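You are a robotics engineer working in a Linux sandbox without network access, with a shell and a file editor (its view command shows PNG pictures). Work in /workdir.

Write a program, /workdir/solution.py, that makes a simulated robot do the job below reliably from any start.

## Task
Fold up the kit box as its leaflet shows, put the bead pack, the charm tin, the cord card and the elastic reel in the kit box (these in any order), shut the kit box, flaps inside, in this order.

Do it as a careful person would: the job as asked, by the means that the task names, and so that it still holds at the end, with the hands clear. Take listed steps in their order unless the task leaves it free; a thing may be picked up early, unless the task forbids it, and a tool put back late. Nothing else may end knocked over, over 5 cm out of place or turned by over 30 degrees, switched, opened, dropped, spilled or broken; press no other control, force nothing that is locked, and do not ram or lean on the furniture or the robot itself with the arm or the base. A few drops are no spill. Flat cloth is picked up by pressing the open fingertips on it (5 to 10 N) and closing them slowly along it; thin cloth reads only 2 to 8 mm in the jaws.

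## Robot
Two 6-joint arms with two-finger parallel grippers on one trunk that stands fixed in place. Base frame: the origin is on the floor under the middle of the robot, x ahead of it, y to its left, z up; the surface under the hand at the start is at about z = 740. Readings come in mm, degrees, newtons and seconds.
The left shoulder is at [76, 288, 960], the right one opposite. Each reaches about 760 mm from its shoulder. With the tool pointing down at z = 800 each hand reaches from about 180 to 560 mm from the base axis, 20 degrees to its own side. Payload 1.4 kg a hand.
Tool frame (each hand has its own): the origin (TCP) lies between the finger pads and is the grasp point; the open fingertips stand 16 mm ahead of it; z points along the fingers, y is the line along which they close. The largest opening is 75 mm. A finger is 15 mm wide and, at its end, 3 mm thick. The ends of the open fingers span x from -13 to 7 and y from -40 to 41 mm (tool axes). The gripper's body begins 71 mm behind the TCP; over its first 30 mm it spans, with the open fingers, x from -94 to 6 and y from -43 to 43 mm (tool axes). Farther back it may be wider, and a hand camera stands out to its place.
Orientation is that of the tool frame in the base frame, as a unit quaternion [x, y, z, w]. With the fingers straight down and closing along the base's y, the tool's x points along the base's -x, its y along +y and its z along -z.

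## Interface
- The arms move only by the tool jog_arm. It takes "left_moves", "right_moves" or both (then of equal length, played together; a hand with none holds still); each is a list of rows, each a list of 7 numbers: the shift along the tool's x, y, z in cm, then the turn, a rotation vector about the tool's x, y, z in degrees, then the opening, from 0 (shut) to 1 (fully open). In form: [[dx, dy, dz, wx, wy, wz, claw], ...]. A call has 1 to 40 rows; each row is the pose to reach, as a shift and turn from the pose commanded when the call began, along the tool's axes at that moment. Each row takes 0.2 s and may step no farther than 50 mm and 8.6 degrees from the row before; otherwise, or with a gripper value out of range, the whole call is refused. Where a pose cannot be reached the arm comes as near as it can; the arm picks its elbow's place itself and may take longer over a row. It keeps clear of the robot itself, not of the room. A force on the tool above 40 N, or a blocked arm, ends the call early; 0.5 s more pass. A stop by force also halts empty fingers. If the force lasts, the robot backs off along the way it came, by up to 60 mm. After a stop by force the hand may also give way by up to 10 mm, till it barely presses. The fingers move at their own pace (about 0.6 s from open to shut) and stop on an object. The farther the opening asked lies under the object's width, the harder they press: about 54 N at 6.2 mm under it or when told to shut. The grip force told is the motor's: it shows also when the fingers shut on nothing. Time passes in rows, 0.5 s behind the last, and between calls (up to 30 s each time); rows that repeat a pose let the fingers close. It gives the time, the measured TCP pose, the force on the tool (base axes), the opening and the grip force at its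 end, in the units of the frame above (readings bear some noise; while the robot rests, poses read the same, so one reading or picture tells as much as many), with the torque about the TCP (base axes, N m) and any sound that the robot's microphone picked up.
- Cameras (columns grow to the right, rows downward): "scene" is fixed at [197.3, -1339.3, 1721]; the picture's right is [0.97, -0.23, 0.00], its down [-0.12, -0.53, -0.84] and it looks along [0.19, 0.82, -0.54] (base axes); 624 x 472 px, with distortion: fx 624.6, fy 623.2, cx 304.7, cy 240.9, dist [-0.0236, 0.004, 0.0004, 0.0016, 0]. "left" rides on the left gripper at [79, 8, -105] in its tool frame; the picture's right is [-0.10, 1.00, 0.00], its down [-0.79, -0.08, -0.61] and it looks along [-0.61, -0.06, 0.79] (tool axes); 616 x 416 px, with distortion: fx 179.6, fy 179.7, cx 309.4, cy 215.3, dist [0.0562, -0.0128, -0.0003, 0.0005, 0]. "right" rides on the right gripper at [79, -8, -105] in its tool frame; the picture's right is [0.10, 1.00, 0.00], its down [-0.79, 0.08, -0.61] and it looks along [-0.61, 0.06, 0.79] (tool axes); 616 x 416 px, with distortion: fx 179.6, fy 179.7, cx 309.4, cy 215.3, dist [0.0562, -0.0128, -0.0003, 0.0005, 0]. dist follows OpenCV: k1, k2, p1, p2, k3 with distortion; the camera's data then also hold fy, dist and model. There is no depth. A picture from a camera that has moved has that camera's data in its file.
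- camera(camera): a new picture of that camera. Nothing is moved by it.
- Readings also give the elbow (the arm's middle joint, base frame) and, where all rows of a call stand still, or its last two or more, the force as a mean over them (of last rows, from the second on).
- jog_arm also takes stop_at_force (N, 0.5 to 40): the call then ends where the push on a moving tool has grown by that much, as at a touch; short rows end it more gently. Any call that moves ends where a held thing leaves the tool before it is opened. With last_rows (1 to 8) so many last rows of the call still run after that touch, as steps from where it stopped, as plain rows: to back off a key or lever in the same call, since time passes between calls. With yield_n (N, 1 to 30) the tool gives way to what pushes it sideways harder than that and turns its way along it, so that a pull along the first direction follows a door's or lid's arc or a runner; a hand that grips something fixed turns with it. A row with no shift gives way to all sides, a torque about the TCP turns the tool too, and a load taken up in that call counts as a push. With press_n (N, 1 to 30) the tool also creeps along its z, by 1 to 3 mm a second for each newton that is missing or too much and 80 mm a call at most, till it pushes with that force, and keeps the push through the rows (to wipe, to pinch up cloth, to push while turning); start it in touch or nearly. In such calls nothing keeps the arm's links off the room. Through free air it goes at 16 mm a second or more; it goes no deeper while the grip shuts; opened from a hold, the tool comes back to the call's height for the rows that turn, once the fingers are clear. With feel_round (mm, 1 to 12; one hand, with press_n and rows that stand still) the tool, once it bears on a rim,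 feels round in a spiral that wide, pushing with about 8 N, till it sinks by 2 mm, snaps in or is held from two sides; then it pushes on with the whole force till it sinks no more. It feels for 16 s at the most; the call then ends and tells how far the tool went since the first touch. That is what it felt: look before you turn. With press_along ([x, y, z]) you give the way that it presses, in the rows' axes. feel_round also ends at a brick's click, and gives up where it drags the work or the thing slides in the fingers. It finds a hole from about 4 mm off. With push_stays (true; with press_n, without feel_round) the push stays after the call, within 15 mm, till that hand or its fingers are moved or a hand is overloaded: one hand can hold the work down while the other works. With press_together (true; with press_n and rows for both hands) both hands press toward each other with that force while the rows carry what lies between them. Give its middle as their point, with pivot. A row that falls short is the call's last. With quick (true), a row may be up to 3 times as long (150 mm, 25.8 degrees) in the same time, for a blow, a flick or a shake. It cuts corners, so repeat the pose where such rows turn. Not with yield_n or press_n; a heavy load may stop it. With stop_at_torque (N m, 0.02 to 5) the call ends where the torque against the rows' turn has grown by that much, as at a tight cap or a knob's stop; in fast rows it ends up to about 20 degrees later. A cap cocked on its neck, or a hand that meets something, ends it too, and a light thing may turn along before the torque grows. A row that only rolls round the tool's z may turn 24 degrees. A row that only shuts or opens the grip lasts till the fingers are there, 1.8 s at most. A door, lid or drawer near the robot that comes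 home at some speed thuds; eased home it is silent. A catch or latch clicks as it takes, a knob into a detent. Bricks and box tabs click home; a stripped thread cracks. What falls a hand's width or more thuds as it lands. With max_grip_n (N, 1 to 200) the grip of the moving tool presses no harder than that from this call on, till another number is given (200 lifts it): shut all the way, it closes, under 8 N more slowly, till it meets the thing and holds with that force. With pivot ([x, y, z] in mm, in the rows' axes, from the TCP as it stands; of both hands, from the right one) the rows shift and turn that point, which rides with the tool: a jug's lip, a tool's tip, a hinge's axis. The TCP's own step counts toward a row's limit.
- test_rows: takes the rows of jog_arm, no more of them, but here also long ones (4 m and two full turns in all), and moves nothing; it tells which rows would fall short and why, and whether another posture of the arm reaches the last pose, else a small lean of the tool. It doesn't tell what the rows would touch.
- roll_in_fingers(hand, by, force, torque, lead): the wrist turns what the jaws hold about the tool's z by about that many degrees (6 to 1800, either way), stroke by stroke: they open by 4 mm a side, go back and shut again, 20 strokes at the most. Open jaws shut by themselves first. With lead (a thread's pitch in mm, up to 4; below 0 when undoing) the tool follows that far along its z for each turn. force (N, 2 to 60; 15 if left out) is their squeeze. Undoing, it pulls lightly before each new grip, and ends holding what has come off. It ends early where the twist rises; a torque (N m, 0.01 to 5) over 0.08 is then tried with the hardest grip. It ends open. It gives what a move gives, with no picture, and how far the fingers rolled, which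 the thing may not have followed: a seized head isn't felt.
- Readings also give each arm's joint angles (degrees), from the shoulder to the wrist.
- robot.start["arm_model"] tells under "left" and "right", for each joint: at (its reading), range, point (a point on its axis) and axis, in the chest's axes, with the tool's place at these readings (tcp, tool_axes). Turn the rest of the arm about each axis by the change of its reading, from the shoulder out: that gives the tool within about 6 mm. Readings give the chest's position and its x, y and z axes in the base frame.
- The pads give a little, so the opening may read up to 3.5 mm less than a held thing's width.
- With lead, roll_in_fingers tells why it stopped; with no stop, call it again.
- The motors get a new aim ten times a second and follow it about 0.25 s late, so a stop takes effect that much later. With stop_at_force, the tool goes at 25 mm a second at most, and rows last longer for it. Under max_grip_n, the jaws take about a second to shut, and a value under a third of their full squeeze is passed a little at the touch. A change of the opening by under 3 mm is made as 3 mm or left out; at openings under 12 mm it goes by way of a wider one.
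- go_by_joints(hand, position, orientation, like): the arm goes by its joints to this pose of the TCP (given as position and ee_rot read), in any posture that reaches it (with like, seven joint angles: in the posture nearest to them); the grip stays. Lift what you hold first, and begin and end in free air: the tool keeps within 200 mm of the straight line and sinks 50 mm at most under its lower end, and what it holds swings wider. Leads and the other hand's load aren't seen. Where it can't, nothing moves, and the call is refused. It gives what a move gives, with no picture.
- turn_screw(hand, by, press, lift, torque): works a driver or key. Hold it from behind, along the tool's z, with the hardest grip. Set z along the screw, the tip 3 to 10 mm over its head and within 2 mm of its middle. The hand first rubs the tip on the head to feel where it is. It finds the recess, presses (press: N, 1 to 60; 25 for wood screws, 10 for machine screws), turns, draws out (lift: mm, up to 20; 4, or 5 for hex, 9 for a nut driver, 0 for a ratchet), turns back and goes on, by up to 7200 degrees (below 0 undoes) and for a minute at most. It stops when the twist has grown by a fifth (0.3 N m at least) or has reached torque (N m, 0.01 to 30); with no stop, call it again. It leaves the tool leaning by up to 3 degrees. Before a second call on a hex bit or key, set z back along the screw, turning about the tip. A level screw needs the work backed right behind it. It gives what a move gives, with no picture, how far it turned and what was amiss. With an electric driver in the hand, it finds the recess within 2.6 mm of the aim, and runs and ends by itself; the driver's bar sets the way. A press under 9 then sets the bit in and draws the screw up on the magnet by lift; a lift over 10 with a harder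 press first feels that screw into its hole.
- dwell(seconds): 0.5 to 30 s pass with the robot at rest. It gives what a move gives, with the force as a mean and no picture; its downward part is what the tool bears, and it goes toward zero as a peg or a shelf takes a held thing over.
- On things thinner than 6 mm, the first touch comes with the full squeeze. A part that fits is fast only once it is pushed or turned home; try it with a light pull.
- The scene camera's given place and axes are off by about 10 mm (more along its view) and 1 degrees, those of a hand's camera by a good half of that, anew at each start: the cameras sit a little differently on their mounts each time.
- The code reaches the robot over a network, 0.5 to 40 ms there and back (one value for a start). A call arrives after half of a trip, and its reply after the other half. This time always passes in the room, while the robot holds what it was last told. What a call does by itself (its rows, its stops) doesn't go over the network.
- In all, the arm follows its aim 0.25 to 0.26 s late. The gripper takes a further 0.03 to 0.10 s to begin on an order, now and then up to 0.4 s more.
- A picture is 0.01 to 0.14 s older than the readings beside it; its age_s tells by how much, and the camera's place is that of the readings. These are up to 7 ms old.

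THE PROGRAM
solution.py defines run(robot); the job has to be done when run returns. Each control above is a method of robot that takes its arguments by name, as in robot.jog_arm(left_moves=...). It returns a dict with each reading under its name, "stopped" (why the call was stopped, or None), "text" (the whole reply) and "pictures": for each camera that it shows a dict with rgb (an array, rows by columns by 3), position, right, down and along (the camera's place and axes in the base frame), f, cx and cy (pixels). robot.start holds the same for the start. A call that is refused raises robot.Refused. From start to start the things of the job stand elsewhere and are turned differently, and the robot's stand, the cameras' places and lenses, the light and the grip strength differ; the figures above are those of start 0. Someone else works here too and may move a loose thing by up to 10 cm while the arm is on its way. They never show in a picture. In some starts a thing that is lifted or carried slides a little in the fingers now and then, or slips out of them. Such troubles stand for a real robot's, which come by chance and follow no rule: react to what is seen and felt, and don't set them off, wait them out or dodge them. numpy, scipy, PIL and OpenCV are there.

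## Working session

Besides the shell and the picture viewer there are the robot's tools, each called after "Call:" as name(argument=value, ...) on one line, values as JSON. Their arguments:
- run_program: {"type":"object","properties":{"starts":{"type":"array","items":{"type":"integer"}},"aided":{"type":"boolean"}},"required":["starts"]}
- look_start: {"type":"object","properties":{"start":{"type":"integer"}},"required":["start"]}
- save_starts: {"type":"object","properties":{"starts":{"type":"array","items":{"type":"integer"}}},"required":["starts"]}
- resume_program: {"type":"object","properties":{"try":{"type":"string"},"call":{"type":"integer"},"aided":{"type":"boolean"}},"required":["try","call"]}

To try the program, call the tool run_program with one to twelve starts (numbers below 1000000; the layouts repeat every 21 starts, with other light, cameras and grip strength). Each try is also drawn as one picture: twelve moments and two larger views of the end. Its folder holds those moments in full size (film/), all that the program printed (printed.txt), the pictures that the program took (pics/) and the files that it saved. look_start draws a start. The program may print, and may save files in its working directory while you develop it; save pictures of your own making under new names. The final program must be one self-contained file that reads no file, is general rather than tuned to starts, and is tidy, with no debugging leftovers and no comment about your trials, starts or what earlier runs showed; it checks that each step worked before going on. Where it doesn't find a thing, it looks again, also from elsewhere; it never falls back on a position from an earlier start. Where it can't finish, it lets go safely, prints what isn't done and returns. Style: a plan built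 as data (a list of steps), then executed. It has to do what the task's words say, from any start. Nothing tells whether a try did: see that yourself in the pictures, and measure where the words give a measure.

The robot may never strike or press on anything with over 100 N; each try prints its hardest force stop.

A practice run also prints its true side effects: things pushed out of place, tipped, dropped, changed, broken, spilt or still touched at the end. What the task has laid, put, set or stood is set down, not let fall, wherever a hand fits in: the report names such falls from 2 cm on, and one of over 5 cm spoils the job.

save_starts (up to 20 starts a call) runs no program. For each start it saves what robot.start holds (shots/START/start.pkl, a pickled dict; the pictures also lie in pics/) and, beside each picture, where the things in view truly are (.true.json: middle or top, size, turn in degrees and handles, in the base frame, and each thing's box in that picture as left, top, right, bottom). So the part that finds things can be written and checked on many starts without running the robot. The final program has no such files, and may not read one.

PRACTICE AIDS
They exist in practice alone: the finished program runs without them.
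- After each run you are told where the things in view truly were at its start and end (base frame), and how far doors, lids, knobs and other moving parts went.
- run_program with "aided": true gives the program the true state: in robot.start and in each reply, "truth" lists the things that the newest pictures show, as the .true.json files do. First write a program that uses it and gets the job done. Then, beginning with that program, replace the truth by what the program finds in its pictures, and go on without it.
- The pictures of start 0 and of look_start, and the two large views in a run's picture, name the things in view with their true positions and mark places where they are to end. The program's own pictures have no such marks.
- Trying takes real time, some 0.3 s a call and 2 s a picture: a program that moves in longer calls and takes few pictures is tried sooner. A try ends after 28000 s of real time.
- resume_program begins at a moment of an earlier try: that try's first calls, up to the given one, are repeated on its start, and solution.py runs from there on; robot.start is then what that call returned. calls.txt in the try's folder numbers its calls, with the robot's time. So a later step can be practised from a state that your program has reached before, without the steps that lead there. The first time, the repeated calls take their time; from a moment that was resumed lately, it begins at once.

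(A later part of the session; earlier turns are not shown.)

```bash
cd /workdir && cat src/i_*.py
```

```text
# ---------------------------------------------------------------- the steps

class Step:
    """A step has a title, the angles at which it leaves creases, the angles to try when looking how they stand,
    teams of hands that can do it, and a way to perform it."""
    title, result, scans, known_teams = "", {}, (), None

    def card(self, done=False, without=(), also=None):
        """Points on the card as it stands before or after this step, with some creases bent otherwise."""
        angles = {name: angle for step in PLAN[:PLAN.index(self) + done] for name, angle in step.result.items()}
        return card_points({**angles, **(also or {})}, without)

    def teams(self, job):
        self.known_teams = self.known_teams or self.find_teams()
        return self.known_teams


class FoldUp(Step):
    """Bend a flat panel so far that it springs back to where it belongs.

    One finger presses the card onto the table, the other grips the panel's edge, and a roll of the hand takes the
    edge up.  Each such stroke leaves the panel steeper, till the jaws can shut and so fold it over.
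    """
    LEVEL, ROLL, PRESS, DEEPEST = -2.3, 27.0, 21.0, 42.0

    def __init__(self, name, bend, rest, short, alongs):
        self.name, self.bend, self.rest, self.short, self.alongs = name, bend, rest, short, alongs
        self.title, self.result, self.width = f"fold up the {name}", {name: rest}, PANELS[name].width
        self.scans = [{name: np.arange(0, rest + 25, 3)}]
        self.push = -self.PRESS * Z - 3 * PANELS[name].outward

    def find_teams(self):
        first, last = self.inside(0), self.inside(90)
        keys = [(first, self.LEVEL, OPENING), (first, self.ROLL, OPENING), (last, self.ROLL, 10)]
        return [(part,) for hand in HANDS for part in clear_of(self.card(without=[self.name]), parts(
            hand, partial(astride, self.name), keys, self.alongs, (14, 22, 7), (1, -1), gap=OPENING, push=self.push))]

    def inside(self, angle, spare=5.0):
        """How far inside the crease the inner finger stands, so that the outer one clears a panel at this angle."""
        return min(OPENING - spare - self.width * cos(angle), self.DEEPEST)

    def opening(self, inside, roll, angle):
        """The opening at which the outer finger touches the panel: at its edge first, later on its face."""
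        if angle < 90 + roll:
            return inside * cos(roll) + self.width * cos(angle - roll)
        return (inside * sin(angle) + HALF_CARD * (1 + cos(angle))) / sin(angle - roll)

    def stroke(self, arms, part, begin, inside):
        """Take the panel on from an angle; gives the angle to which it was to be bent."""
        hand, flat = part.hand, begin < 10
        at, push, start = partial(part.stroke, inside), {hand: self.push}, self.LEVEL * flat

        def lifted(roll):
            slope = sin(begin - start) + inside * (sin(roll) - sin(start)) / self.width
            return roll + np.degrees(np.arcsin(min(slope, 0.95)))

        def grip(roll, squeeze, **options):
            gap = self.opening(inside, roll, lifted(roll))
            told = max(gap - 12, self.opening(inside, roll, roll + 78), last)
            arms.go({hand: at(roll, gap)}, push, {hand: told}, degrees=2, max_grip_n=squeeze, **options)

        closing = lifted(self.ROLL) > self.ROLL + 55
        end = self.bend if closing else lifted(self.ROLL)
        last = self.opening(inside, self.ROLL, end) - (1 if closing else 7)
        arms.go({hand: shift(z=8) @ at(start, OPENING)})
        arms.go({hand: shift(z=-1) @ at(start, OPENING)}, {hand: -1.5 * Z}, mm=4, hold=1)
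        arms.go({hand: at(start, OPENING)}, {hand: -self.PRESS * Z})
        before = np.inf
        while arms.gap(hand) < before - 1.5:
            before = arms.gap(hand)
            grip(start, 13, hold=2)
        grip(13, 13 if flat else 12)
        grip(self.ROLL, 13 if flat else 8)
        if closing:
            arms.go({hand: at(self.ROLL, last)}, push, {hand: last}, mm=2.5, hold=2, gradually=True, max_grip_n=13)
            arms.wait(12 if end > 140 else 0.5)
        arms.go({hand: at(self.ROLL, arms.gap(hand))}, {hand: -8 * Z})
        arms.go({hand: at(self.ROLL, OPENING)}, {hand: -4 * Z}, {hand: OPENING}, mm=12, gradually=True, max_grip_n=200)
        return end

    def perform(self, job, part):
        arms, tracker, above = job.arms, job.tracker, part.stroke(self.inside(0), 0, OPENING)
        job.approach({part.hand: above}, gap={part.hand: OPENING})
        spare = 5.0
        while spare < 10:
            begin = tracker.angles[self.name]
            end = self.stroke(arms, part, begin, self.inside(begin, spare))
            arms.go({part.hand: [shift(z=35) @ arms.aim(part.hand), shift(z=85) @ above]}, hold=1)
            pictures = job.look(*HANDS, mm=8, unknown=[self.name])
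            tracker.scan(pictures, {self.name: np.arange(max(begin - 9, 0), max(0.6 * end, begin) + 12, 3)})
            if tracker.angles[self.name] > self.rest - self.short:
                return
            spare += 2.5 * (tracker.angles[self.name] < begin + 4)
        raise Failed(f"it stands at {tracker.angles[self.name]:.0f} degrees")


class FoldEar(Step):
    """Swing an ear in past its place, so that it springs back to lie along the wall."""

    def __init__(self, hand, end):
        self.hand, self.name, self.side = hand, f"{hand} {end} ear", f"{hand} side"
        self.title, self.result = f"fold in the {self.name}", {self.name: 88}
        self.scans = [{self.side: np.arange(55, 96, 8), self.name: np.arange(0, 121, 8)}]

    def with_holders(self, workers):
        spots = [(-SIGN[self.hand] * x, 0) for x in (35, 15)]
        return pairs(clear_of(self.card(without=[self.name]), workers, -3),
                     clear_of(self.card(done=True), holders(OTHER[self.hand], spots, OUTWARD[OTHER[self.hand]])))

    def check(self, job):
        job.tracker.expect_angles(self.result)
        angles = job.measure(*self.scans)
        if angles[self.name] < 68:
            raise Failed(f"it stands at {angles[self.name]:.0f} degrees")


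class FoldBackEar(FoldEar):
    def __init__(self, hand):
        super().__init__(hand, "back")

    def find_teams(self):
        keys = [(-45, 45), (25,), (90,), (165,)]
        return self.with_holders(parts(self.hand, partial(at_back_ear, self.hand), keys, (50, 25, 75, 0), (0, 18)))

    def perform(self, job, worker, holder):
        arms, hand, stroke = job.arms, self.hand, worker.stroke
        job.approach({hand: stroke(-45, 45), holder.hand: holder.stroke()})
        job.hold(holder, 11)
        arms.go({hand: stroke(-45, 45)})
        for begin, end in ((-20, 25), (25, 80), (80, 140), (140, 165)):
            push = 1.2 * np.array([-SIGN[hand] * cos(end), -sin(end), 0])
            arms.go({hand: [stroke(angle) for angle in np.linspace(begin, end, 6)[1:]]}, push={hand: push}, mm=10)
        arms.go({hand: [stroke(angle) for angle in (140, 115, 90, 70)]}, mm=15)
        self.check(job)


class FoldFrontEar(FoldEar):
    def __init__(self, hand):
        super().__init__(hand, "front")

    def find_teams(self):
        keys = [(-5,), (90,), (170,)]
        return self.with_holders(parts(self.hand, partial(on_front_ear, self.hand), keys, (10, 25, 40), (10, 24), gap=6))

    def perform(self, job, worker, holder):
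        arms, hand, stroke = job.arms, self.hand, worker.stroke
        begin = job.tracker.angles[self.name] - 5
        job.approach({hand: stroke(begin), holder.hand: holder.stroke()}, gap={hand: 42})
        job.hold(holder, 11)
        arms.go({hand: stroke(begin)})
        arms.go({hand: stroke(begin + 15)}, gap={hand: 22})
        arms.go({hand: stroke(begin + 35)}, gap={hand: 6}, hold=3)
        arms.go({hand: [stroke(angle) for angle in np.linspace(begin + 45, 170, 14)]}, mm=10, degrees=8, hold=2)
        arms.go({hand: [stroke(angle) for angle in (160, 140, 120, 100, 88)]}, gap={hand: 12}, degrees=8)
        self.check(job)


class LockFront(Step):
    """Raise the front wall, roll the inner wall over the ears and press its tabs into their slots."""
    title, result = "raise and lock the front wall", {"front wall": 90, "wall top": 81, "inner wall": 98}
    scans = [{"front wall": np.arange(0, 91, 10), "wall top": np.arange(0, 81, 20), "inner wall": np.arange(0, 99, 14)}]
    TILT = about(np.array([0.0, 260.0, 0.0]), X, -5.5)

    def find_teams(self):
        keys, teams = [(-8,), (12,), (90,), (150,), (200,), (250,)], []
        for hand, s in SIGN.items():
            workers = parts(hand, at_front, keys, (-s, s), s * np.array([10, -15, 35, -35]), (25, 12, 38))
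            grips = parts(OTHER[hand], on_side, [()], (OTHER[hand], hand), (90, 270), (15, 28), (42, 30), push=-9 * Z)
            teams += pairs(workers, grips, 25)
        return teams

    def get_under(self, arms, worker, holder):
        """Tip the front off the table and slide the other hand's fingers under it."""
        wedge, grip = worker.stroke(12), holder.stroke()
        wedge = shift(z=8 - tip_of(wedge)[2]) @ wedge
        arms.go({holder.hand: self.TILT @ grip, worker.hand: shift(y=-32, z=40) @ wedge})
        arms.go({worker.hand: shift(y=-28) @ wedge})
        arms.go({worker.hand: wedge}, mm=8)
        arms.go({holder.hand: grip, worker.hand: wedge}, {holder.hand: (0, -2, -2), worker.hand: (0, 2, 2)}, mm=5, hold=2)

    @staticmethod
    def upright(worker, y, z):
        side, along, pitch = worker.stroke.args
        return reach((along, y, z), turn(Y, side * pitch) @ attitude(270, 0, 0, side))

    @staticmethod
    def take_up(job, worker, wall, curl):
        """Raise a front that is curled already with the outer finger, while the inner one comes over its end."""
        hand, panel, stage = worker.hand, PANELS["front wall"], 90 + curl
        path = [about(panel.hinge, panel.axis, angle - 90) @ worker.stroke(stage) for angle in np.linspace(wall, 90, 6)]
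        job.arms.go({hand: shift(z=30) @ path[0] @ shift(z=-60)}, gap={hand: front_gap(stage) + 16})
        job.arms.go({hand: [path[0] @ shift(z=-50), path[0]]}, mm=15)
        job.braced(hand, path, 3 * Y, gap={hand: front_gap(stage)}, mm=6, gradually=True)
        return stage

    def roll(self, job, worker, begin, between):
        """Push the front up and over.  Where the inner wall lands on an ear, shutting the jaws levers it past."""
        hand, stroke = worker.hand, worker.stroke
        for _ in range(3):
            contact = partial(front_contact, stroke.args[1])
            stage = job.follow(hand, stroke, contact, front_force, begin, 250, front_gap, between)
            if stage > 235:
                return
            if stage < 165:
                break
            begin = 185
            job.braced(hand, self.upright(worker, -57, 36), -5 * Z, gap={hand: 17}, mm=4, hold=3)
            job.braced(hand, stroke(begin), np.zeros(3), gap={hand: front_gap(begin)}, mm=5, hold=1, gradually=True)
        raise Failed("the inner wall does not go over")

    def draw_in(self, arms, worker):
        """Squeeze the walls together low down, where the tabs do not jam on the floor.

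        Sliding down them with a light grip then draws the tabs into their slots.
        """
        hand, at = worker.hand, partial(self.upright, worker)
        for force in (4, 8, 12):
            arms.go({hand: at(-53, 5)}, {hand: -force * Z}, {hand: 32}, mm=4, hold=2, max_grip_n=200)
            arms.go({hand: at(-61, 6)}, gap={hand: 0}, mm=2.5, hold=3, gradually=True)
            if arms.gap(hand) < 12:
                break
        else:
            raise Failed("the inner wall jams on the floor")
        arms.go({hand: at(-61, 6)}, gap={hand: 17}, hold=1)
        arms.go({hand: at(-61, 19)}, mm=6)
        arms.go({hand: at(-61, 19)}, gap={hand: 0}, hold=5, max_grip_n=11)
        arms.go({hand: at(-61, 4)}, {hand: -21 * Z}, mm=3, hold=3)
        arms.go({hand: at(-61, 4)}, {hand: -12 * Z}, hold=2, max_grip_n=200)
        arms.go({hand: at(-61, 6)}, gap={hand: 30}, hold=3)
        arms.go({hand: at(-61, 62)})

    def press_home(self, arms, worker):
        """Press on the wall's top till the tabs click."""
        hand, at = worker.hand, partial(self.upright, worker)
        for y in (-60, -57, -63):
            arms.go({hand: at(y, 58)}, gap={hand: 0}, hold=3)
            arms.go({hand: at(y, 50)}, mm=5)
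            for force in (2, 6, 12, 18):
                arms.go({hand: at(y, 46)}, {hand: -force * Z}, hold=2)
                if "click" in arms.heard and force > 2:
                    return

    def perform(self, job, worker, holder):
        arms, angles, grip = job.arms, job.tracker.angles, holder.stroke()
        wall, curl = angles["front wall"], angles["wall top"] + angles["inner wall"]

        def keep_up():
            """The box goes with the hand that pinches it."""
            held = arms.frame @ arms.pose(holder.hand) @ inverse(grip)
            yaw = bearing(*held[:2, 0])
            corner = apply(held, tip_of(grip)) - turn(Z, yaw) @ tip_of(grip)
            job.tracker.expect_place((*corner[:2], yaw))
            arms.frame = on_table(job.tracker.place)

        if "click" not in arms.heard:
            job.approach({holder.hand: grip, worker.hand: worker.stroke(-8)}, gap={holder.hand: 48})
            job.pinch(holder)
            if curl < 35:
                self.get_under(arms, worker, holder)
            arms.go({holder.hand: grip}, {holder.hand: -13 * Z})
            keep_up()
            if wall + curl < 240:
                self.roll(job, worker, 12 if curl < 35 else self.take_up(job, worker, wall, curl), keep_up)
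            else:
                arms.go({worker.hand: [self.upright(worker, -54, z) for z in (80, 30)]}, gap={worker.hand: 42}, mm=15)
            self.draw_in(arms, worker)
            self.press_home(arms, worker)
            job.ease(*HANDS)
            arms.go({holder.hand: arms.aim(holder.hand)}, gap={holder.hand: 24}, hold=2)
        job.tracker.expect_angles({**self.result, **{f"{h} {n}": 90 for h in HANDS for n in ("side", "front ear")}})
        if "click" not in arms.heard:
            raise Failed("the tabs did not click")
        job.measure()


class RaiseLid(Step):
    """Lift the lid by its flap, so that it stays far enough off the table for a hand to get behind it."""
    title, result, SLOPE = "raise the lid", {"back wall": 37, "lid": 3}, 88
    scans = [{"back wall": np.arange(0, 56, 5), "lid": np.arange(0, 31, 5)}]

    def find_teams(self):
        workers = parts("left", on_flap, [(0,), (45,), (self.SLOPE,)], (12, 0, 25), (1,), gap=34)
        upright = np.vstack([self.card(), self.card(also={"back wall": 80, "lid": 15})])
        spots = parts("right", pressing, [()], [(0, 0), (0, 15)], (270, 235, 300), (32, 20), (15, 32), (-1,),
                      push=-10 * Z)
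        return pairs(workers, clear_of(upright, spots))

    def perform(self, job, worker, holder):
        arms, hand = job.arms, worker.hand
        stroke = partial(worker.stroke, flap=job.tracker.angles["flap"])
        begin = job.tracker.angles["back wall"] + job.tracker.angles["lid"]

        def contact(slope):
            return tip_of(stroke(slope)), unit(tip_of(stroke(slope + 2)) - tip_of(stroke(slope - 2)))

        job.approach({hand: stroke(begin, out=45), holder.hand: holder.stroke()}, gap={hand: 34})
        job.hold(holder, 12)
        arms.go({hand: stroke(begin, out=45)})
        arms.go({hand: stroke(begin)}, mm=12)
        job.grip(hand, stroke(begin), "flap")
        job.follow(hand, stroke, contact, lambda slope: 2.0, begin, self.SLOPE, step=15)
        arms.wait(5)
        job.braced(hand, [stroke(slope) for slope in (75, 60, 45)], np.zeros(3), mm=20)
        arms.go({hand: stroke(45)}, gap={hand: 40}, hold=2)
        arms.go({hand: stroke(45, out=50)})
        job.tracker.expect_angles(self.result)
        angles = job.measure(*self.scans)
        if angles["back wall"] + angles["lid"] < 27:
            raise Failed("it lies too low")


class Pack(Step):
    """Take a good from where it lies and set it down on the box's floor."""

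    def __init__(self, name):
        self.name, self.good, self.title = name, GOODS[name], f"put the {name} in the box"

    def span(self, camera):
        """The good's size along the jaws, with the camera at a bearing from its length."""
        return self.good.length if camera % 180 else self.good.width

    def obstacles(self):
        """Points on the card and on the goods that are packed before this one."""
        points = [self.card()]
        for good in (step.good for step in PLAN[:PLAN.index(self)] if isinstance(step, Pack)):
            top = patch(np.subtract(good.slot, 40), np.add(good.slot, 40), 4, 3 + good.height - TABLE)
            points.append(top[good.distance(top, (*good.slot, 0), good.length) < 0])
        return np.vstack(points)

    def best_pick(self, job, hand, camera, pitch):
        """The best grasp that can end with this attitude in the box, and its margin."""
        place, span = job.table.goods[self.name], self.span(camera)
        points = apply(inverse(on_table(place)) @ on_table(job.tracker.place), self.obstacles())
        cameras = camera + np.arange(0, 360, 20 if self.good.round else 180)
        rated = [(None, -np.inf)]
        for play in (24, 10):
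            picks = parts(hand, grasp, [((0, 0), job.table.foot(place))], cameras, [pitch], gap=min(span + play, OPENING))
            rated += [(pick, job.planner.margin(pick, on_table([place]), self.name)[0] + pick.cost - 4 * (play < 24))
                      for pick in clear_of(points[norm(points) < 250], picks, 0)]
        return max(rated, key=lambda pair: pair[1])

    def teams(self, job):
        if self.name not in job.table.goods:
            self.find(job)
        teams, points = [], self.obstacles()
        for hand, camera in itertools.product(("right", "left"), (180, 270, 0, 90)):
            drops = parts(hand, grasp, [(self.good.slot, 3.0)], [camera], (21, 12, 30, 38), gap=self.span(camera) + 6)
            for drop in clear_of(points, drops, 0):
                drop.cost += np.clip(7 - self.best_pick(job, hand, *drop.stroke.args)[1], 0, 50)
                drop.cost += (self.span(camera) > 50) + 2 * (hand == "left")
                teams.append((drop,))
        return teams

    def find(self, job):
        if not any(job.spot(self.name, job.view(views)) for views in SURVEY):
            raise Failed("it is not to be seen")

    def over(self, job, pick, place, height):
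        return inverse(job.arms.frame) @ on_table(place) @ pick.stroke((0, 0), job.table.foot(place) + height)

    def take(self, job, pick):
        """Look at the good on the way down, feel how high it stands, and shut the fingers on it."""
        arms, goods, hand, name = job.arms, job.table.goods, pick.hand, self.name
        first = goods[name]

        def over(height):
            return self.over(job, pick, goods[name], height)

        arms.rise(*HANDS, height=100)
        arms.travel({hand: over(85), OTHER[hand]: None}, gap={hand: OPENING})
        for height, gap in ((42, OPENING), (20, pick.gap)):
            pictures = [arms.picture(hand)]
            if not (job.spot(name, pictures, goods[name]) or job.spot(name, pictures)):
                del goods[name]
                raise Failed("it is gone")
            if norm(goods[name][:2] - first[:2]) > 35:
                raise Failed("it has been moved")
            arms.go({hand: over(height)}, gap={hand: gap}, mm=15, hold=1)
        arms.go({hand: over(-9)}, {hand: -1.5 * Z}, mm=6, hold=1)
        higher = arms.tip(hand)[2] - job.table.foot(goods[name]) - HALF_CARD
        if higher > 12:
            raise Failed("a finger stands on something")
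        job.spot(name, pictures, goods[name], higher)
        arms.go({hand: over(higher)}, mm=5, hold=1)
        arms.go({hand: over(higher)}, gap={hand: 0.0}, hold=6, max_grip_n=16)
        return goods.pop(name)

    @staticmethod
    def set_down(arms, hand, T):
        arms.go({hand: shift(z=6) @ T}, mm=12)
        arms.go({hand: shift(z=-2) @ T}, push={hand: -1.5 * Z}, mm=3, hold=1)
        held = arms.gap(hand)
        arms.go({hand: arms.pose(hand)}, gap={hand: held + 9}, hold=3, max_grip_n=200)
        arms.rise(hand, height=100)
        return held

    def perform(self, job, drop):
        arms, hand, (camera, pitch) = job.arms, drop.hand, drop.stroke.args

        def check(gap):
            if abs(gap - self.span(camera)) > 7:
                raise Failed("it is not between the fingers")

        pick = self.best_pick(job, hand, camera, pitch)[0]
        source = self.take(job, pick)
        check(arms.gap(hand))
        try:
            arms.go({hand: self.over(job, pick, source, 58)}, mm=20)
            check(arms.gap(hand))
            arms.travel({hand: drop.stroke(self.good.slot, 64)})
            check(arms.gap(hand))
            job.look_again(hand)
            arms.go({hand: drop.stroke(self.good.slot, 52)}, mm=10, hold=1)
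            check(self.set_down(arms, hand, drop.stroke(self.good.slot, 3)))
        except Failed:
            if arms.laden(hand):
                arms.rise(hand, height=job.headroom())
                arms.travel({hand: self.over(job, pick, source, 64)})
                self.set_down(arms, hand, self.over(job, pick, source, 0))
            raise


class Shut(Step):
    """Push the lid over, steer its flap behind the front wall with a finger, and press it down."""
    title, result = "shut the box", {"back wall": 90, "lid": 90, "flap": 90}
    scans = [{"back wall": np.arange(30, 91, 6), "lid": np.arange(0, 97, 6)}]
    RADIUS = 60.0

    def find_teams(self):
        pushers = parts("left", on_lid, [(37, 3, self.RADIUS, 60, 20), (90, 40, self.RADIUS, 40),
                                         (90, 65, self.RADIUS, 35), (90, 90, self.RADIUS, 35)], (15, 28, 0), (1,))
        guides = parts("right", before_box, [(-45, 43, 60), (-45, 43, 60), (-96, 59, 13), (-50, 51, 13)], (20, 30, 10), (-1,))
        return pairs(pushers, guides)

    def perform(self, job, pusher, guide):
        arms, front = job.arms, guide.stroke
        wall, lid = (job.tracker.angles[name] for name in ("back wall", "lid"))

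        def stroke(raised, off=0.0):
            back = min(raised - lid, 91)
            return pusher.stroke(back, raised - back, self.RADIUS, np.interp(raised, [45, 140], [60, 35]), off)

        def contact(raised):
            return tip_of(stroke(raised)), unit(tip_of(stroke(raised + 4)) - tip_of(stroke(raised - 4)))

        behind = stroke(wall + lid, 14)
        job.approach({"left": shift(y=85) @ behind, "right": front(-45, 43, 60)})
        arms.go({"left": shift(y=70, z=25) @ behind, "right": front(-45, 52, 60)})
        arms.go({"right": front(-45, 43, 60)}, push={"right": (0, 1, -12)}, mm=5, hold=2)
        arms.go({"left": behind}, mm=15)
        job.follow("left", stroke, contact, lambda raised: 2.0, wall + lid, 153, step=15)
        arms.go({"left": stroke(154), "right": front(-45, 48, 60)}, push={"left": (0, -1.2, -2.5)})
        job.steer({"left": stroke(154), "right": front(-47, 54, 60)}, 2)
        arms.go({"right": [front(-75, 60, 60), front(-100, 64, 45), front(-98, 59, 13)]}, mm=12, push={"right": arms.push("right")})
        job.steer({"left": stroke(159), "right": front(-94, 59, 13)}, 2)
        for y, z in ((-78, 59), (-72, 56), (-66, 53), (-60, 51), (-55, 50)):
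            job.steer({"left": stroke(158), "right": front(y, z, 13)})
        for _ in range(6):
            job.steer({"left": stroke(158), "right": front(-50, 51, 13)})
            if arms.tip("right")[1] > -53:
                break
        for raised in (162, 166, 169, 170, 170, 170):
            job.steer({"left": stroke(raised), "right": front(-51, 51, 13)})
            if arms.tip("left")[2] < tip_of(stroke(167))[2]:
                break
        arms.go({"right": front(-80, 56, 13)}, mm=10)
        arms.go({"left": stroke(176)}, push={"left": (0, -2, -4)}, mm=4)
        job.steer({"left": stroke(179)}, 3)
        job.ease("left")
        job.tracker.expect_angles(self.result)
        angles = job.measure(*self.scans)
        if angles["back wall"] + angles["lid"] < 170:
            raise Failed("the lid stands open")


PLAN = [
    FoldUp("left side", 160, 85, 12, (0, 25, -25)), FoldUp("right side", 160, 85, 12, (0, 25, -25)),
    FoldBackEar("left"), FoldFrontEar("left"), FoldBackEar("right"), FoldFrontEar("right"),
    LockFront(),
    FoldUp("flap", 106, 48, 7, (0, 35, -35)),
    FoldUp("left wing", 167, 100, 12, (0, -12, 12)), FoldUp("right wing", 167, 100, 12, (0, -12, 12)),
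    RaiseLid(),
    Pack("bead pack"), Pack("cord card"), Pack("charm tin"), Pack("elastic reel"),
    Shut(),
]
ATTEMPTS = 4


def attempt(job, steps):
    """Do the first of these steps; if it fails, look how things stand and try again, in another way if there is one."""
    team = ()
    for tried in range(ATTEMPTS):
        try:
            if tried:
                job.let_go()
                job.measure(*steps[0].scans)
            team = job.make_ready(steps)
            return steps[0].perform(job, *team)
        except Failed as trouble:
            print(f"{steps[0].title}: {trouble}")
            for part in team:
                part.cost += 1.5
    raise Failed(f"{ATTEMPTS} tries did not do it")


def run(robot):
    job, todo = Job(robot), list(PLAN)
    try:
        job.survey()
        while todo:
            attempt(job, todo)
            todo.pop(0)
    except Failed as trouble:
        print(f"Giving up: {trouble}. Not done: {'; '.join(step.title for step in todo)}.")
    try:
        job.let_go()
    except Failed as trouble:
        print(f"The hands may not be clear: {trouble}.")
```

```bash
cd /workdir && cat src/d_*.py src/f_*.py
```

```text
# ---------------------------------------------------------------- moving the soft arms

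FRICTION = np.array([0.22, 0.8, 0.55, 0.45, 0.5, 0.35])     # how far each joint trails its command
STIFFNESS = np.array([80.0, 80.0, 80.0, 10.0, 10.0, 10.0])  # N m per radian
FLEX = np.array([0.14, 0.11, 0.11, 0.02, 0.03, 0.03])       # the links give so much more, unseen by the readings
MOST_LEAD = (105.0, 15.0)                                   # mm, degrees; farther off its command, an arm is blocked
JAW_STEP = 3.5                                              # the least by which the opening can be changed
USABLE = np.maximum(LIMITS + (1, -1), [[-180]] * 2 + [[FOREARM_BEND + 18]] + [[-180]] * 3).T
PARK = np.array([0.0, 12.0, 108.0, 55.0, 90.0, 0.0])        # joint angles out of the other arm's way


def give(hand, q, push):
    """How far the motors give under the push of the tip, and how far that moves the tip and turns the tool."""
    R, origin, centres, axes = arm_chain(hand, q)
    levers = np.cross(axes, (origin + R @ APEX)[..., None, :] - centres)
    radians = (levers @ push[..., None])[..., 0] / 1000 / STIFFNESS
    moved, turned = ((radians[..., None] * rates).sum(-2) for rates in (levers, axes))
    return np.degrees(radians), moved, np.degrees(turned)


def strain(hand, q, push):
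    """A push as a share of the most that the arm can exert."""
    return np.maximum(*(norm(lead) / most for lead, most in zip(give(hand, q, push)[1:], MOST_LEAD)))


@dataclass
class Arm:
    sent: np.ndarray        # the pose that the robot was last told
    target: np.ndarray      # the joint readings that are wanted
    gap: float
    sliding: np.ndarray = field(default_factory=lambda: np.zeros(6))    # which way each joint last went
    push: np.ndarray = field(default_factory=lambda: np.zeros(3))       # the force that the tip exerts
    lead: np.ndarray = field(default_factory=lambda: np.zeros(6))       # how far the motors give under it


class Arms:
    """Moves both tools to true poses, given in a working frame, and lets their tips push."""

    def __init__(self, robot, tracker):
        self.robot, self.tracker, self.reply = robot, tracker, robot.start
        self.frame, self.heard = np.eye(4), ""
        poses = {hand: read_tool(self.reply, hand) for hand in HANDS}
        self.arm = {hand: Arm(T, joints_for(hand, T), OPENING) for hand, T in poses.items()}

    def joints(self, hand):
        """The joint readings, less what the links give under the load."""
        arm, read = self.arm[hand], joints_for(hand, read_tool(self.reply, hand))
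        return read - FLEX * (arm.target + (1 + FLEX) * arm.lead - read)

    def gap(self, hand):
        return self.reply[f"{hand}_finger_gap"]

    def laden(self, hand):
        """Whether the fingers are told to shut and something thicker than card keeps them open."""
        return self.arm[hand].gap == 0 and self.gap(hand) > 20

    def pose(self, hand):
        return inverse(self.frame) @ self.tracker.tool(hand, self.joints(hand))

    def aim(self, hand):
        return inverse(self.frame) @ self.tracker.tool(hand, self.arm[hand].target)

    def tip(self, hand):
        return tip_of(self.pose(hand))

    def push(self, hand):
        return self.frame[:3, :3].T @ self.arm[hand].push

    def compliance(self, hand):
        """How far the tip moves per newton along each axis."""
        axes = self.frame[:3, :3]
        return give(hand, self.arm[hand].target, axes.T)[1] @ axes

    def joints_near(self, hand, poses):
        """The joint readings for poses in the base frame; where a joint is at its end, the attitude gives way."""
        def miss(q, T):
            got = self.tracker.tool(hand, q)
            return np.r_[tip_of(got) - tip_of(T), 0.4 * rotation_vector(T[:3, :3].T @ got[:3, :3])]

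        exact = self.tracker.joints(hand, np.array(poses))
        route = np.clip(exact, *USABLE)
        for k in np.flatnonzero((route != exact).any(1)):
            fit = optimize.least_squares(miss, route[k], bounds=USABLE, args=(poses[k],), ftol=1e-3)
            if norm(fit.fun[:3]) > 6:
                raise Failed(f"the {hand} hand cannot reach")
            route[k] = fit.x
        return route

    def go(self, paths, push=None, gap=None, mm=30.0, degrees=6.0, hold=0, **options):
        """Take hands through poses together; hands that are not named keep their pose and push."""
        paths = {h: list(path) if isinstance(path, list) else [path] for h, path in paths.items()}
        count = max(map(len, paths.values()))
        paths = {h: [self.aim(h)] + path + path[-1:] * (count - len(path)) for h, path in paths.items()}
        rows = {h: [] for h in paths}
        for k in range(count):
            n = max(steps_between(path[k], path[k + 1], mm, degrees) for path in paths.values())
            for h, path in paths.items():
                rows[h] += [self.frame @ blend(path[k], path[k + 1], (i + 1) / n) for i in range(n)]
        self.run({h: self.joints_near(h, poses) for h, poses in rows.items()}, push, gap, hold, **options)

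    def run(self, routes, push=None, gap=None, hold=0, gradually=False, **options):
        """Follow rows of joint angles, leading each joint by its friction and by the load it is to bear."""
        commands = {}
        for hand, route in routes.items():
            arm, commands[hand] = self.arm[hand], []
            wanted = self.frame[:3, :3] @ (push or {}).get(hand, np.zeros(3))
            before, arm.gap = arm.gap, float(np.clip((gap or {}).get(hand, arm.gap), 0, OPENING))
            for i, q in enumerate(list(route) + [route[-1]] * hold):
                arm.push = wanted if i or len(route) + hold == 1 else (arm.push + wanted) / 2
                arm.push = arm.push / max(strain(hand, q, arm.push), 1.0)
                lead = give(hand, q, arm.push)[0]
                arm.sliding = np.clip(arm.sliding + 4 * (q - arm.target) + (lead - arm.lead), -1, 1)
                arm.target, arm.lead = q, lead
                command = q + arm.sliding * FRICTION + (1 + FLEX) * lead
                command[2] = max(command[2], FOREARM_BEND + 4)
                to_go = gradually * max(1 - (i + 1) / len(route), 0) * (before - arm.gap)
                commands[hand].append((tool_at(hand, np.clip(command, *(LIMITS + (0.5, -0.5)).T)),
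                                       arm.gap + JAW_STEP * int(to_go / JAW_STEP)))
        self.send([dict(zip(commands, row)) for row in zip(*commands.values())], options)

    def send(self, todo, options):
        """Jog through commanded poses and openings, in calls and steps of the size that the robot takes."""
        def jog(hand, T, gap):
            D = inverse(self.arm[hand].sent) @ T
            return [*map(float, D[:3, 3] / 10), *map(float, rotation_vector(D[:3, :3])), gap / OPENING]

        while todo:
            rows, last = [], {h: self.arm[h].sent for h in todo[0]}
            for row in todo:
                n = max(steps_between(last[h], T, 48, 8.4) for h, (T, _) in row.items())
                rows += [{h: (blend(last[h], T, (i + 1) / n), gap) for h, (T, gap) in row.items()} for i in range(n)]
                last = {h: T for h, (T, _) in row.items()}
            batch, todo = rows[:40], rows[40:]
            moves = {f"{hand}_moves": [jog(hand, *row[hand]) for row in batch] for hand in last}
            try:
                self.reply = self.robot.jog_arm(**moves, **options)
            except self.robot.Refused as refusal:
                self.halt(refusal)
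            text, stopped = self.reply["text"], self.reply["stopped"]
            self.heard += "".join(line for line in text.splitlines() if line.startswith("heard"))
            if stopped and "left the tool" in stopped:
                done = int(stopped.split("row ")[1].split()[0])
                resting = {h: (arm.sent, arm.gap) for h, arm in self.arm.items()}
                todo = [{**resting, **row} for row in batch[min(done, len(batch) - 1):] + todo]
                self.get_in_step()
            elif stopped or "out of reach" in text:
                self.halt(stopped or "a pose was out of reach")
            else:
                for hand, (T, _) in batch[-1].items():
                    self.arm[hand].sent = T

    def halt(self, reason):
        self.get_in_step()
        self.arm = {hand: Arm(arm.sent, joints_for(hand, arm.sent), arm.gap if self.laden(hand) else self.gap(hand))
                    for hand, arm in self.arm.items()}
        raise Failed(reason)

    def get_in_step(self):
        """After a stop the robot's command is known only roughly; a move by the joints sets it anew."""
        for hand in HANDS:
            self.arm[hand].sent = read_tool(self.reply, hand)
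            try:
                self.reply = self.robot.go_by_joints(
                    hand=hand, position=list(self.reply[f"{hand}_position"]),
                    orientation=list(self.reply[f"{hand}_ee_rot"]), like=list(self.reply[f"{hand}_joint angles"]))
            except self.robot.Refused as refusal:
                print(f"the {hand} arm is out of step: {refusal}")

    def rise(self, *hands, height=110.0, gap=None):
        """Lift hands straight up from where they are till their tips are that high over the table."""
        paths = {}
        for hand in hands:
            T = self.pose(hand)
            lift = TABLE + height - apply(self.frame, tip_of(T))[2]
            if lift > 1:
                self.arm[hand].target = self.joints(hand)
                paths[hand] = shift(z=lift) @ T
        if paths:
            self.go(paths, gap=gap)

    def swing(self, stops):
        """Poses through stops in joint angles, along which no tip sinks under its way's ends."""
        rows = {h: [] for h in stops}
        for k in range(len(next(iter(stops.values()))) - 1):
            n = max(int((abs(q[k + 1] - q[k]) / [5, 5, 6, 7, 7, 8]).max()) + 1 for q in stops.values())
            for hand, q in stops.items():
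                low = min(tip_of(self.tracker.tool(hand, end))[2] for end in q[k:k + 2])
                for share in np.arange(1, n + 1) / n:
                    T = self.tracker.tool(hand, q[k] + share * (q[k + 1] - q[k]))
                    rows[hand].append(shift(z=max(0.0, low - tip_of(T)[2])) @ T)
        return rows

    def travel(self, goals, gap=None):
        """Swing raised hands to far poses (None parks one), round each other if need be."""
        ends = {h: PARK if T is None else self.joints_near(h, [self.frame @ T])[0] for h, T in goals.items()}
        ways = []
        for detour in ((), *[(h,) for h in goals], tuple(goals)):
            stops = {}
            for hand, end in ends.items():
                now = self.arm[hand].target
                aside = [np.r_[PARK[:5], q[5]] for q in (now, end)] if hand in detour else [now] * 2 * bool(detour)
                stops[hand] = [now, *aside, end]
            rows = self.swing(stops)
            poses = [rows.get(h) or itertools.repeat(self.frame @ self.aim(h)) for h in HANDS]
            ways.append((min(hands_apart(*pair) for pair in zip(*poses)), rows))
            if ways[-1][0] > 25:
                break
        rows = max(ways, key=lambda way: way[0])[1]
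        self.run({h: self.joints_near(h, poses) for h, poses in rows.items()}, gap=gap, hold=1)

    def wait(self, seconds):
        self.reply = self.robot.dwell(seconds=seconds)

    def picture(self, hand):
        lens = self.robot.camera(camera=hand)["pictures"][hand]
        flex = joints_for(hand, read_tool(self.reply, hand)) - self.joints(hand)
        return Picture(hand, lens, joints_for(hand, read_camera(lens) @ inverse(self.tracker.mounts[hand])) - flex,
                       self.gap(hand))


# ---------------------------------------------------------------- choosing how and where to work

ENOUGH, AMPLE = 4.0, 11.0       # margins, in degrees of a joint or mm of room
BULK = np.array([84, 50, 56, 56, 70, 62, 24], "f4")     # the robot keeps so much room round the points of `links`
TRUNK = 185.0                   # the robot's body ends behind this x


@dataclass(eq=False)
class Part:
    """One way for a hand to do its part of a step: a function that gives its poses, and the telling ones."""
    hand: str
    stroke: object
    poses: np.ndarray
    cost: float = 0.0
    gap: float = 0.0
    push: object = None     # the force that it has to exert


def parts(hand, stroke, keys, *options, gap=0.0, push=None):
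    """A part for each choice of the stroke's leading arguments; values that are listed later cost more."""
    found = []
    for choice in itertools.product(*map(enumerate, options)):
        ranks, values = zip(*choice)
        bound = partial(stroke, *values)
        found.append(Part(hand, bound, np.array([bound(*key) for key in keys]), 0.4 * sum(ranks), gap, push))
    return found


def card_points(angles, without=()):
    """Points on the card in the box frame, but for some panels."""
    owners, points = np.r_[RIM_OWNER, FACE_OWNER], np.vstack([RIM_POINT, FACE_POINT])
    keep = ~np.isin(owners, [NAMES.index(name) for name in without])
    return carried(np.array(list(fold(angles).values())), owners[keep], points[keep])


def clear_of(points, options, room=3.0):
    """Those parts in which the hand stays off the table and off those points that stand up from it."""
    def gap_to(part, T):
        local, balls = apply(inverse(T), points[points[:, 2] > 8]), BALLS[part.hand][:-3]
        x, y, back = local[:, 0], abs(local[:, 1]), APEX[2] - local[:, 2]
        fingers = np.max([x - 7, 0.73 * (-x - 0.93 * back), y - part.gap / 2 - 3 - 0.23 * back, -back, back - 87], 0)
        body = norm(local[:, None] - balls[:, :3]) - balls[:, 3]
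        return np.r_[fingers, body.ravel(), apply(T, balls[:, :3])[:, 2] - balls[:, 3]].min()

    return [part for part in options if min(gap_to(part, T) for T in part.poses) > room]


def pairs(firsts, seconds, room=12.0):
    """Those pairs of parts in which the two hands stay apart."""
    def apart(a, b):
        left, right = (a, b) if a.hand == "left" else (b, a)
        return min(hands_apart(*poses) for poses in zip(*np.broadcast_arrays(left.poses, right.poses)))

    return [(a, b) for a in firsts for b in seconds if apart(a, b) > room]


class Planner:
    """Rates teams of parts at places of the box, and finds the way to a better place."""
    STEP = np.array([15.0, 15.0, 7.5])

    def __init__(self, tracker, table):
        self.tracker, self.table = tracker, table

    def margin(self, part, frames, but=None):
        """How far a part stays from the arm's limits and from knocking into things, at each frame."""
        T = frames[:, None] @ part.poses
        q = self.tracker.joints(part.hand, T)
        margin = joint_slack(q).min(1)
        near = margin > -5
        balls = np.vstack([BALLS[part.hand], [[*(APEX + side * part.gap / 2 * Y), 5] for side in (-1, 1)]])
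        centres = balls[:, :3] @ T[near, :, :3, :3].swapaxes(-1, -2) + T[near, :, None, :3, 3]
        room = np.minimum(self.table.room(centres, but), centres[..., 0] - TRUNK) - balls[:, 3]
        support = np.where(centres[..., 2] < TABLE + 4, self.table.from_edge(centres) - 10, AMPLE)
        margin[near] = np.minimum(margin[near], np.minimum(room, support).min((1, 2)))
        if part.push is not None:
            load = strain(part.hand, q[near], (frames[near, :3, :3] @ part.push)[:, None]).max(1)
            margin[near] = np.minimum(margin[near], 30 * (1.25 - load))
        return np.minimum(margin, AMPLE) - part.cost

    def links(self, part, frames):
        """The elbow, points along the forearm, the wrist, the gripper and its camera, at each frame and pose.

        They are taken where the arm is and where it is told to be in order to push.
        """
        q = self.tracker.joints(part.hand, frames[:, None] @ part.poses)
        lead = 0 if part.push is None else give(part.hand, q, (frames[:, :3, :3] @ part.push)[:, None])[0]
        R, origin, centres, _ = arm_chain(part.hand, np.stack([q, q + lead], 1))
        forearm = np.linspace((1, 0), (0, 1), 4) @ centres[..., 2:4, :]
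        hand = origin[..., None, :] + np.array([(-44, 0, -100), (80, 0, -116)]) @ R.swapaxes(-1, -2)
        return np.concatenate([forearm, centres[..., 4:5, :], hand], -2).astype("f4")

    def rate(self, teams, places):
        """The margin of each team at each place."""
        frames = on_table(np.reshape(places, (-1, 3)))
        margins = {part: self.margin(part, frames) for part in {part for team in teams for part in team}}
        links = {part: self.links(part, frames) for part in margins if len(teams[0]) > 1}
        rated = np.array([np.min([margins[part] for part in team], 0) for team in teams], "f4")
        for team, row in zip(teams, rated):
            row -= 0.05 * sum(part.cost for part in team)
            if links:
                a, b = (links[part][row > -3] for part in team)
                apart = norm(a[..., None, :] - b[..., None, :, :]) - BULK[:, None] - BULK
                apart[..., -2:, -2:] = np.inf
                row[row > -3] = np.minimum(row[row > -3], apart.min((1, 2, 3, 4), initial=np.inf) / 3)
        return rated

    def choose(self, teams):
        """The best team where the box is now, and its margin."""
        margins = self.rate(teams, self.tracker.place)[:, 0]
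        return teams[margins.argmax()], margins.max()

    def freedom(self, places):
        """How far the box stays from things, and its floor from tipping over the table's edge."""
        frames = on_table(places)
        outline = carried(np.array(list(fold(self.tracker.angles).values())), RIM_OWNER, RIM_POINT)[RIM_CUT][::5]
        world = np.vstack([outline, grid((-96, 96), (-64, 64), [0])]) @ frames[:, :3, :3].swapaxes(1, 2)
        world += frames[:, None, :3, 3]
        return np.minimum(self.table.room(world).min(1) * 1.5, self.table.from_edge(world[:, -4:]).min(1) + 15)

    def route(self, grips, coming):
        """Places along which to slide the box, by any of these grips, to where the coming steps' teams can work."""
        here = self.tracker.place
        first, last = (np.round((np.array(end) - here) / self.STEP) for end in ((320, -90, -150), (620, 430, 75)))
        ranges = [np.arange(min(a, 0), max(b, 0) + 1) for a, b in zip(first, last)]
        cells = grid(*ranges)
        places, start = here + cells * self.STEP, np.flatnonzero(~cells.any(1))[0]
        freedom = self.freedom(places)
        nodes = np.flatnonzero(freedom > min(freedom[start], 6) - 3)
        nodes = nodes[(self.rate(grips, places[nodes]).max(0) > 1) | (nodes == start)]
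        places, freedom, start = places[nodes], freedom[nodes], np.searchsorted(nodes, start)
        a, b = cKDTree(cells[nodes]).query_pairs(1.8, output_type="ndarray").T
        toll = 1 + np.square(np.maximum(22 - freedom, 0) / 8)
        lengths = norm((places[a] - places[b]) * (1, 1, 3)) * (toll[a] + toll[b]) / 2
        costs, before = sparse.csgraph.dijkstra(sparse.coo_matrix((lengths, (a, b)), (len(nodes),) * 2),
                                                False, start, True)
        goals = np.flatnonzero(np.isfinite(costs) & (freedom > min(10, freedom[np.isfinite(costs)].max() - 1)))
        margin = self.rate(next(coming), places[goals]).max(0)
        keep = margin >= min(ENOUGH + 3, margin.max() - 1)
        goals, margin = goals[keep], margin[keep]
        for teams in coming:
            joint = np.minimum(margin, self.rate(teams, places[goals]).max(0))
            if joint.max() < ENOUGH + 2:
                break
            goals, margin = goals[joint >= ENOUGH + 2], joint[joint >= ENOUGH + 2]
        path = [goals[np.argmax(50 * margin + 4 * np.minimum(freedom[goals], 30) - costs[goals])]]
        while path[-1] != start:
            path.append(before[path[-1]])
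        path = places[path[::-1]]
        path[1:-1] = (path[:-2] + 2 * path[1:-1] + path[2:]) / 4
        return path

    def leg(self, grips, path):
        """The grip that gets farthest along a path, and that much of the path."""
        margins = np.minimum.accumulate(self.rate(grips, path), 1)
        count = max((margins > min(0.5, margins[:, 1].max() - 0.5)).sum(1).max(), 2)
        return grips[margins[:, count - 1].argmax()], path[:count]
```

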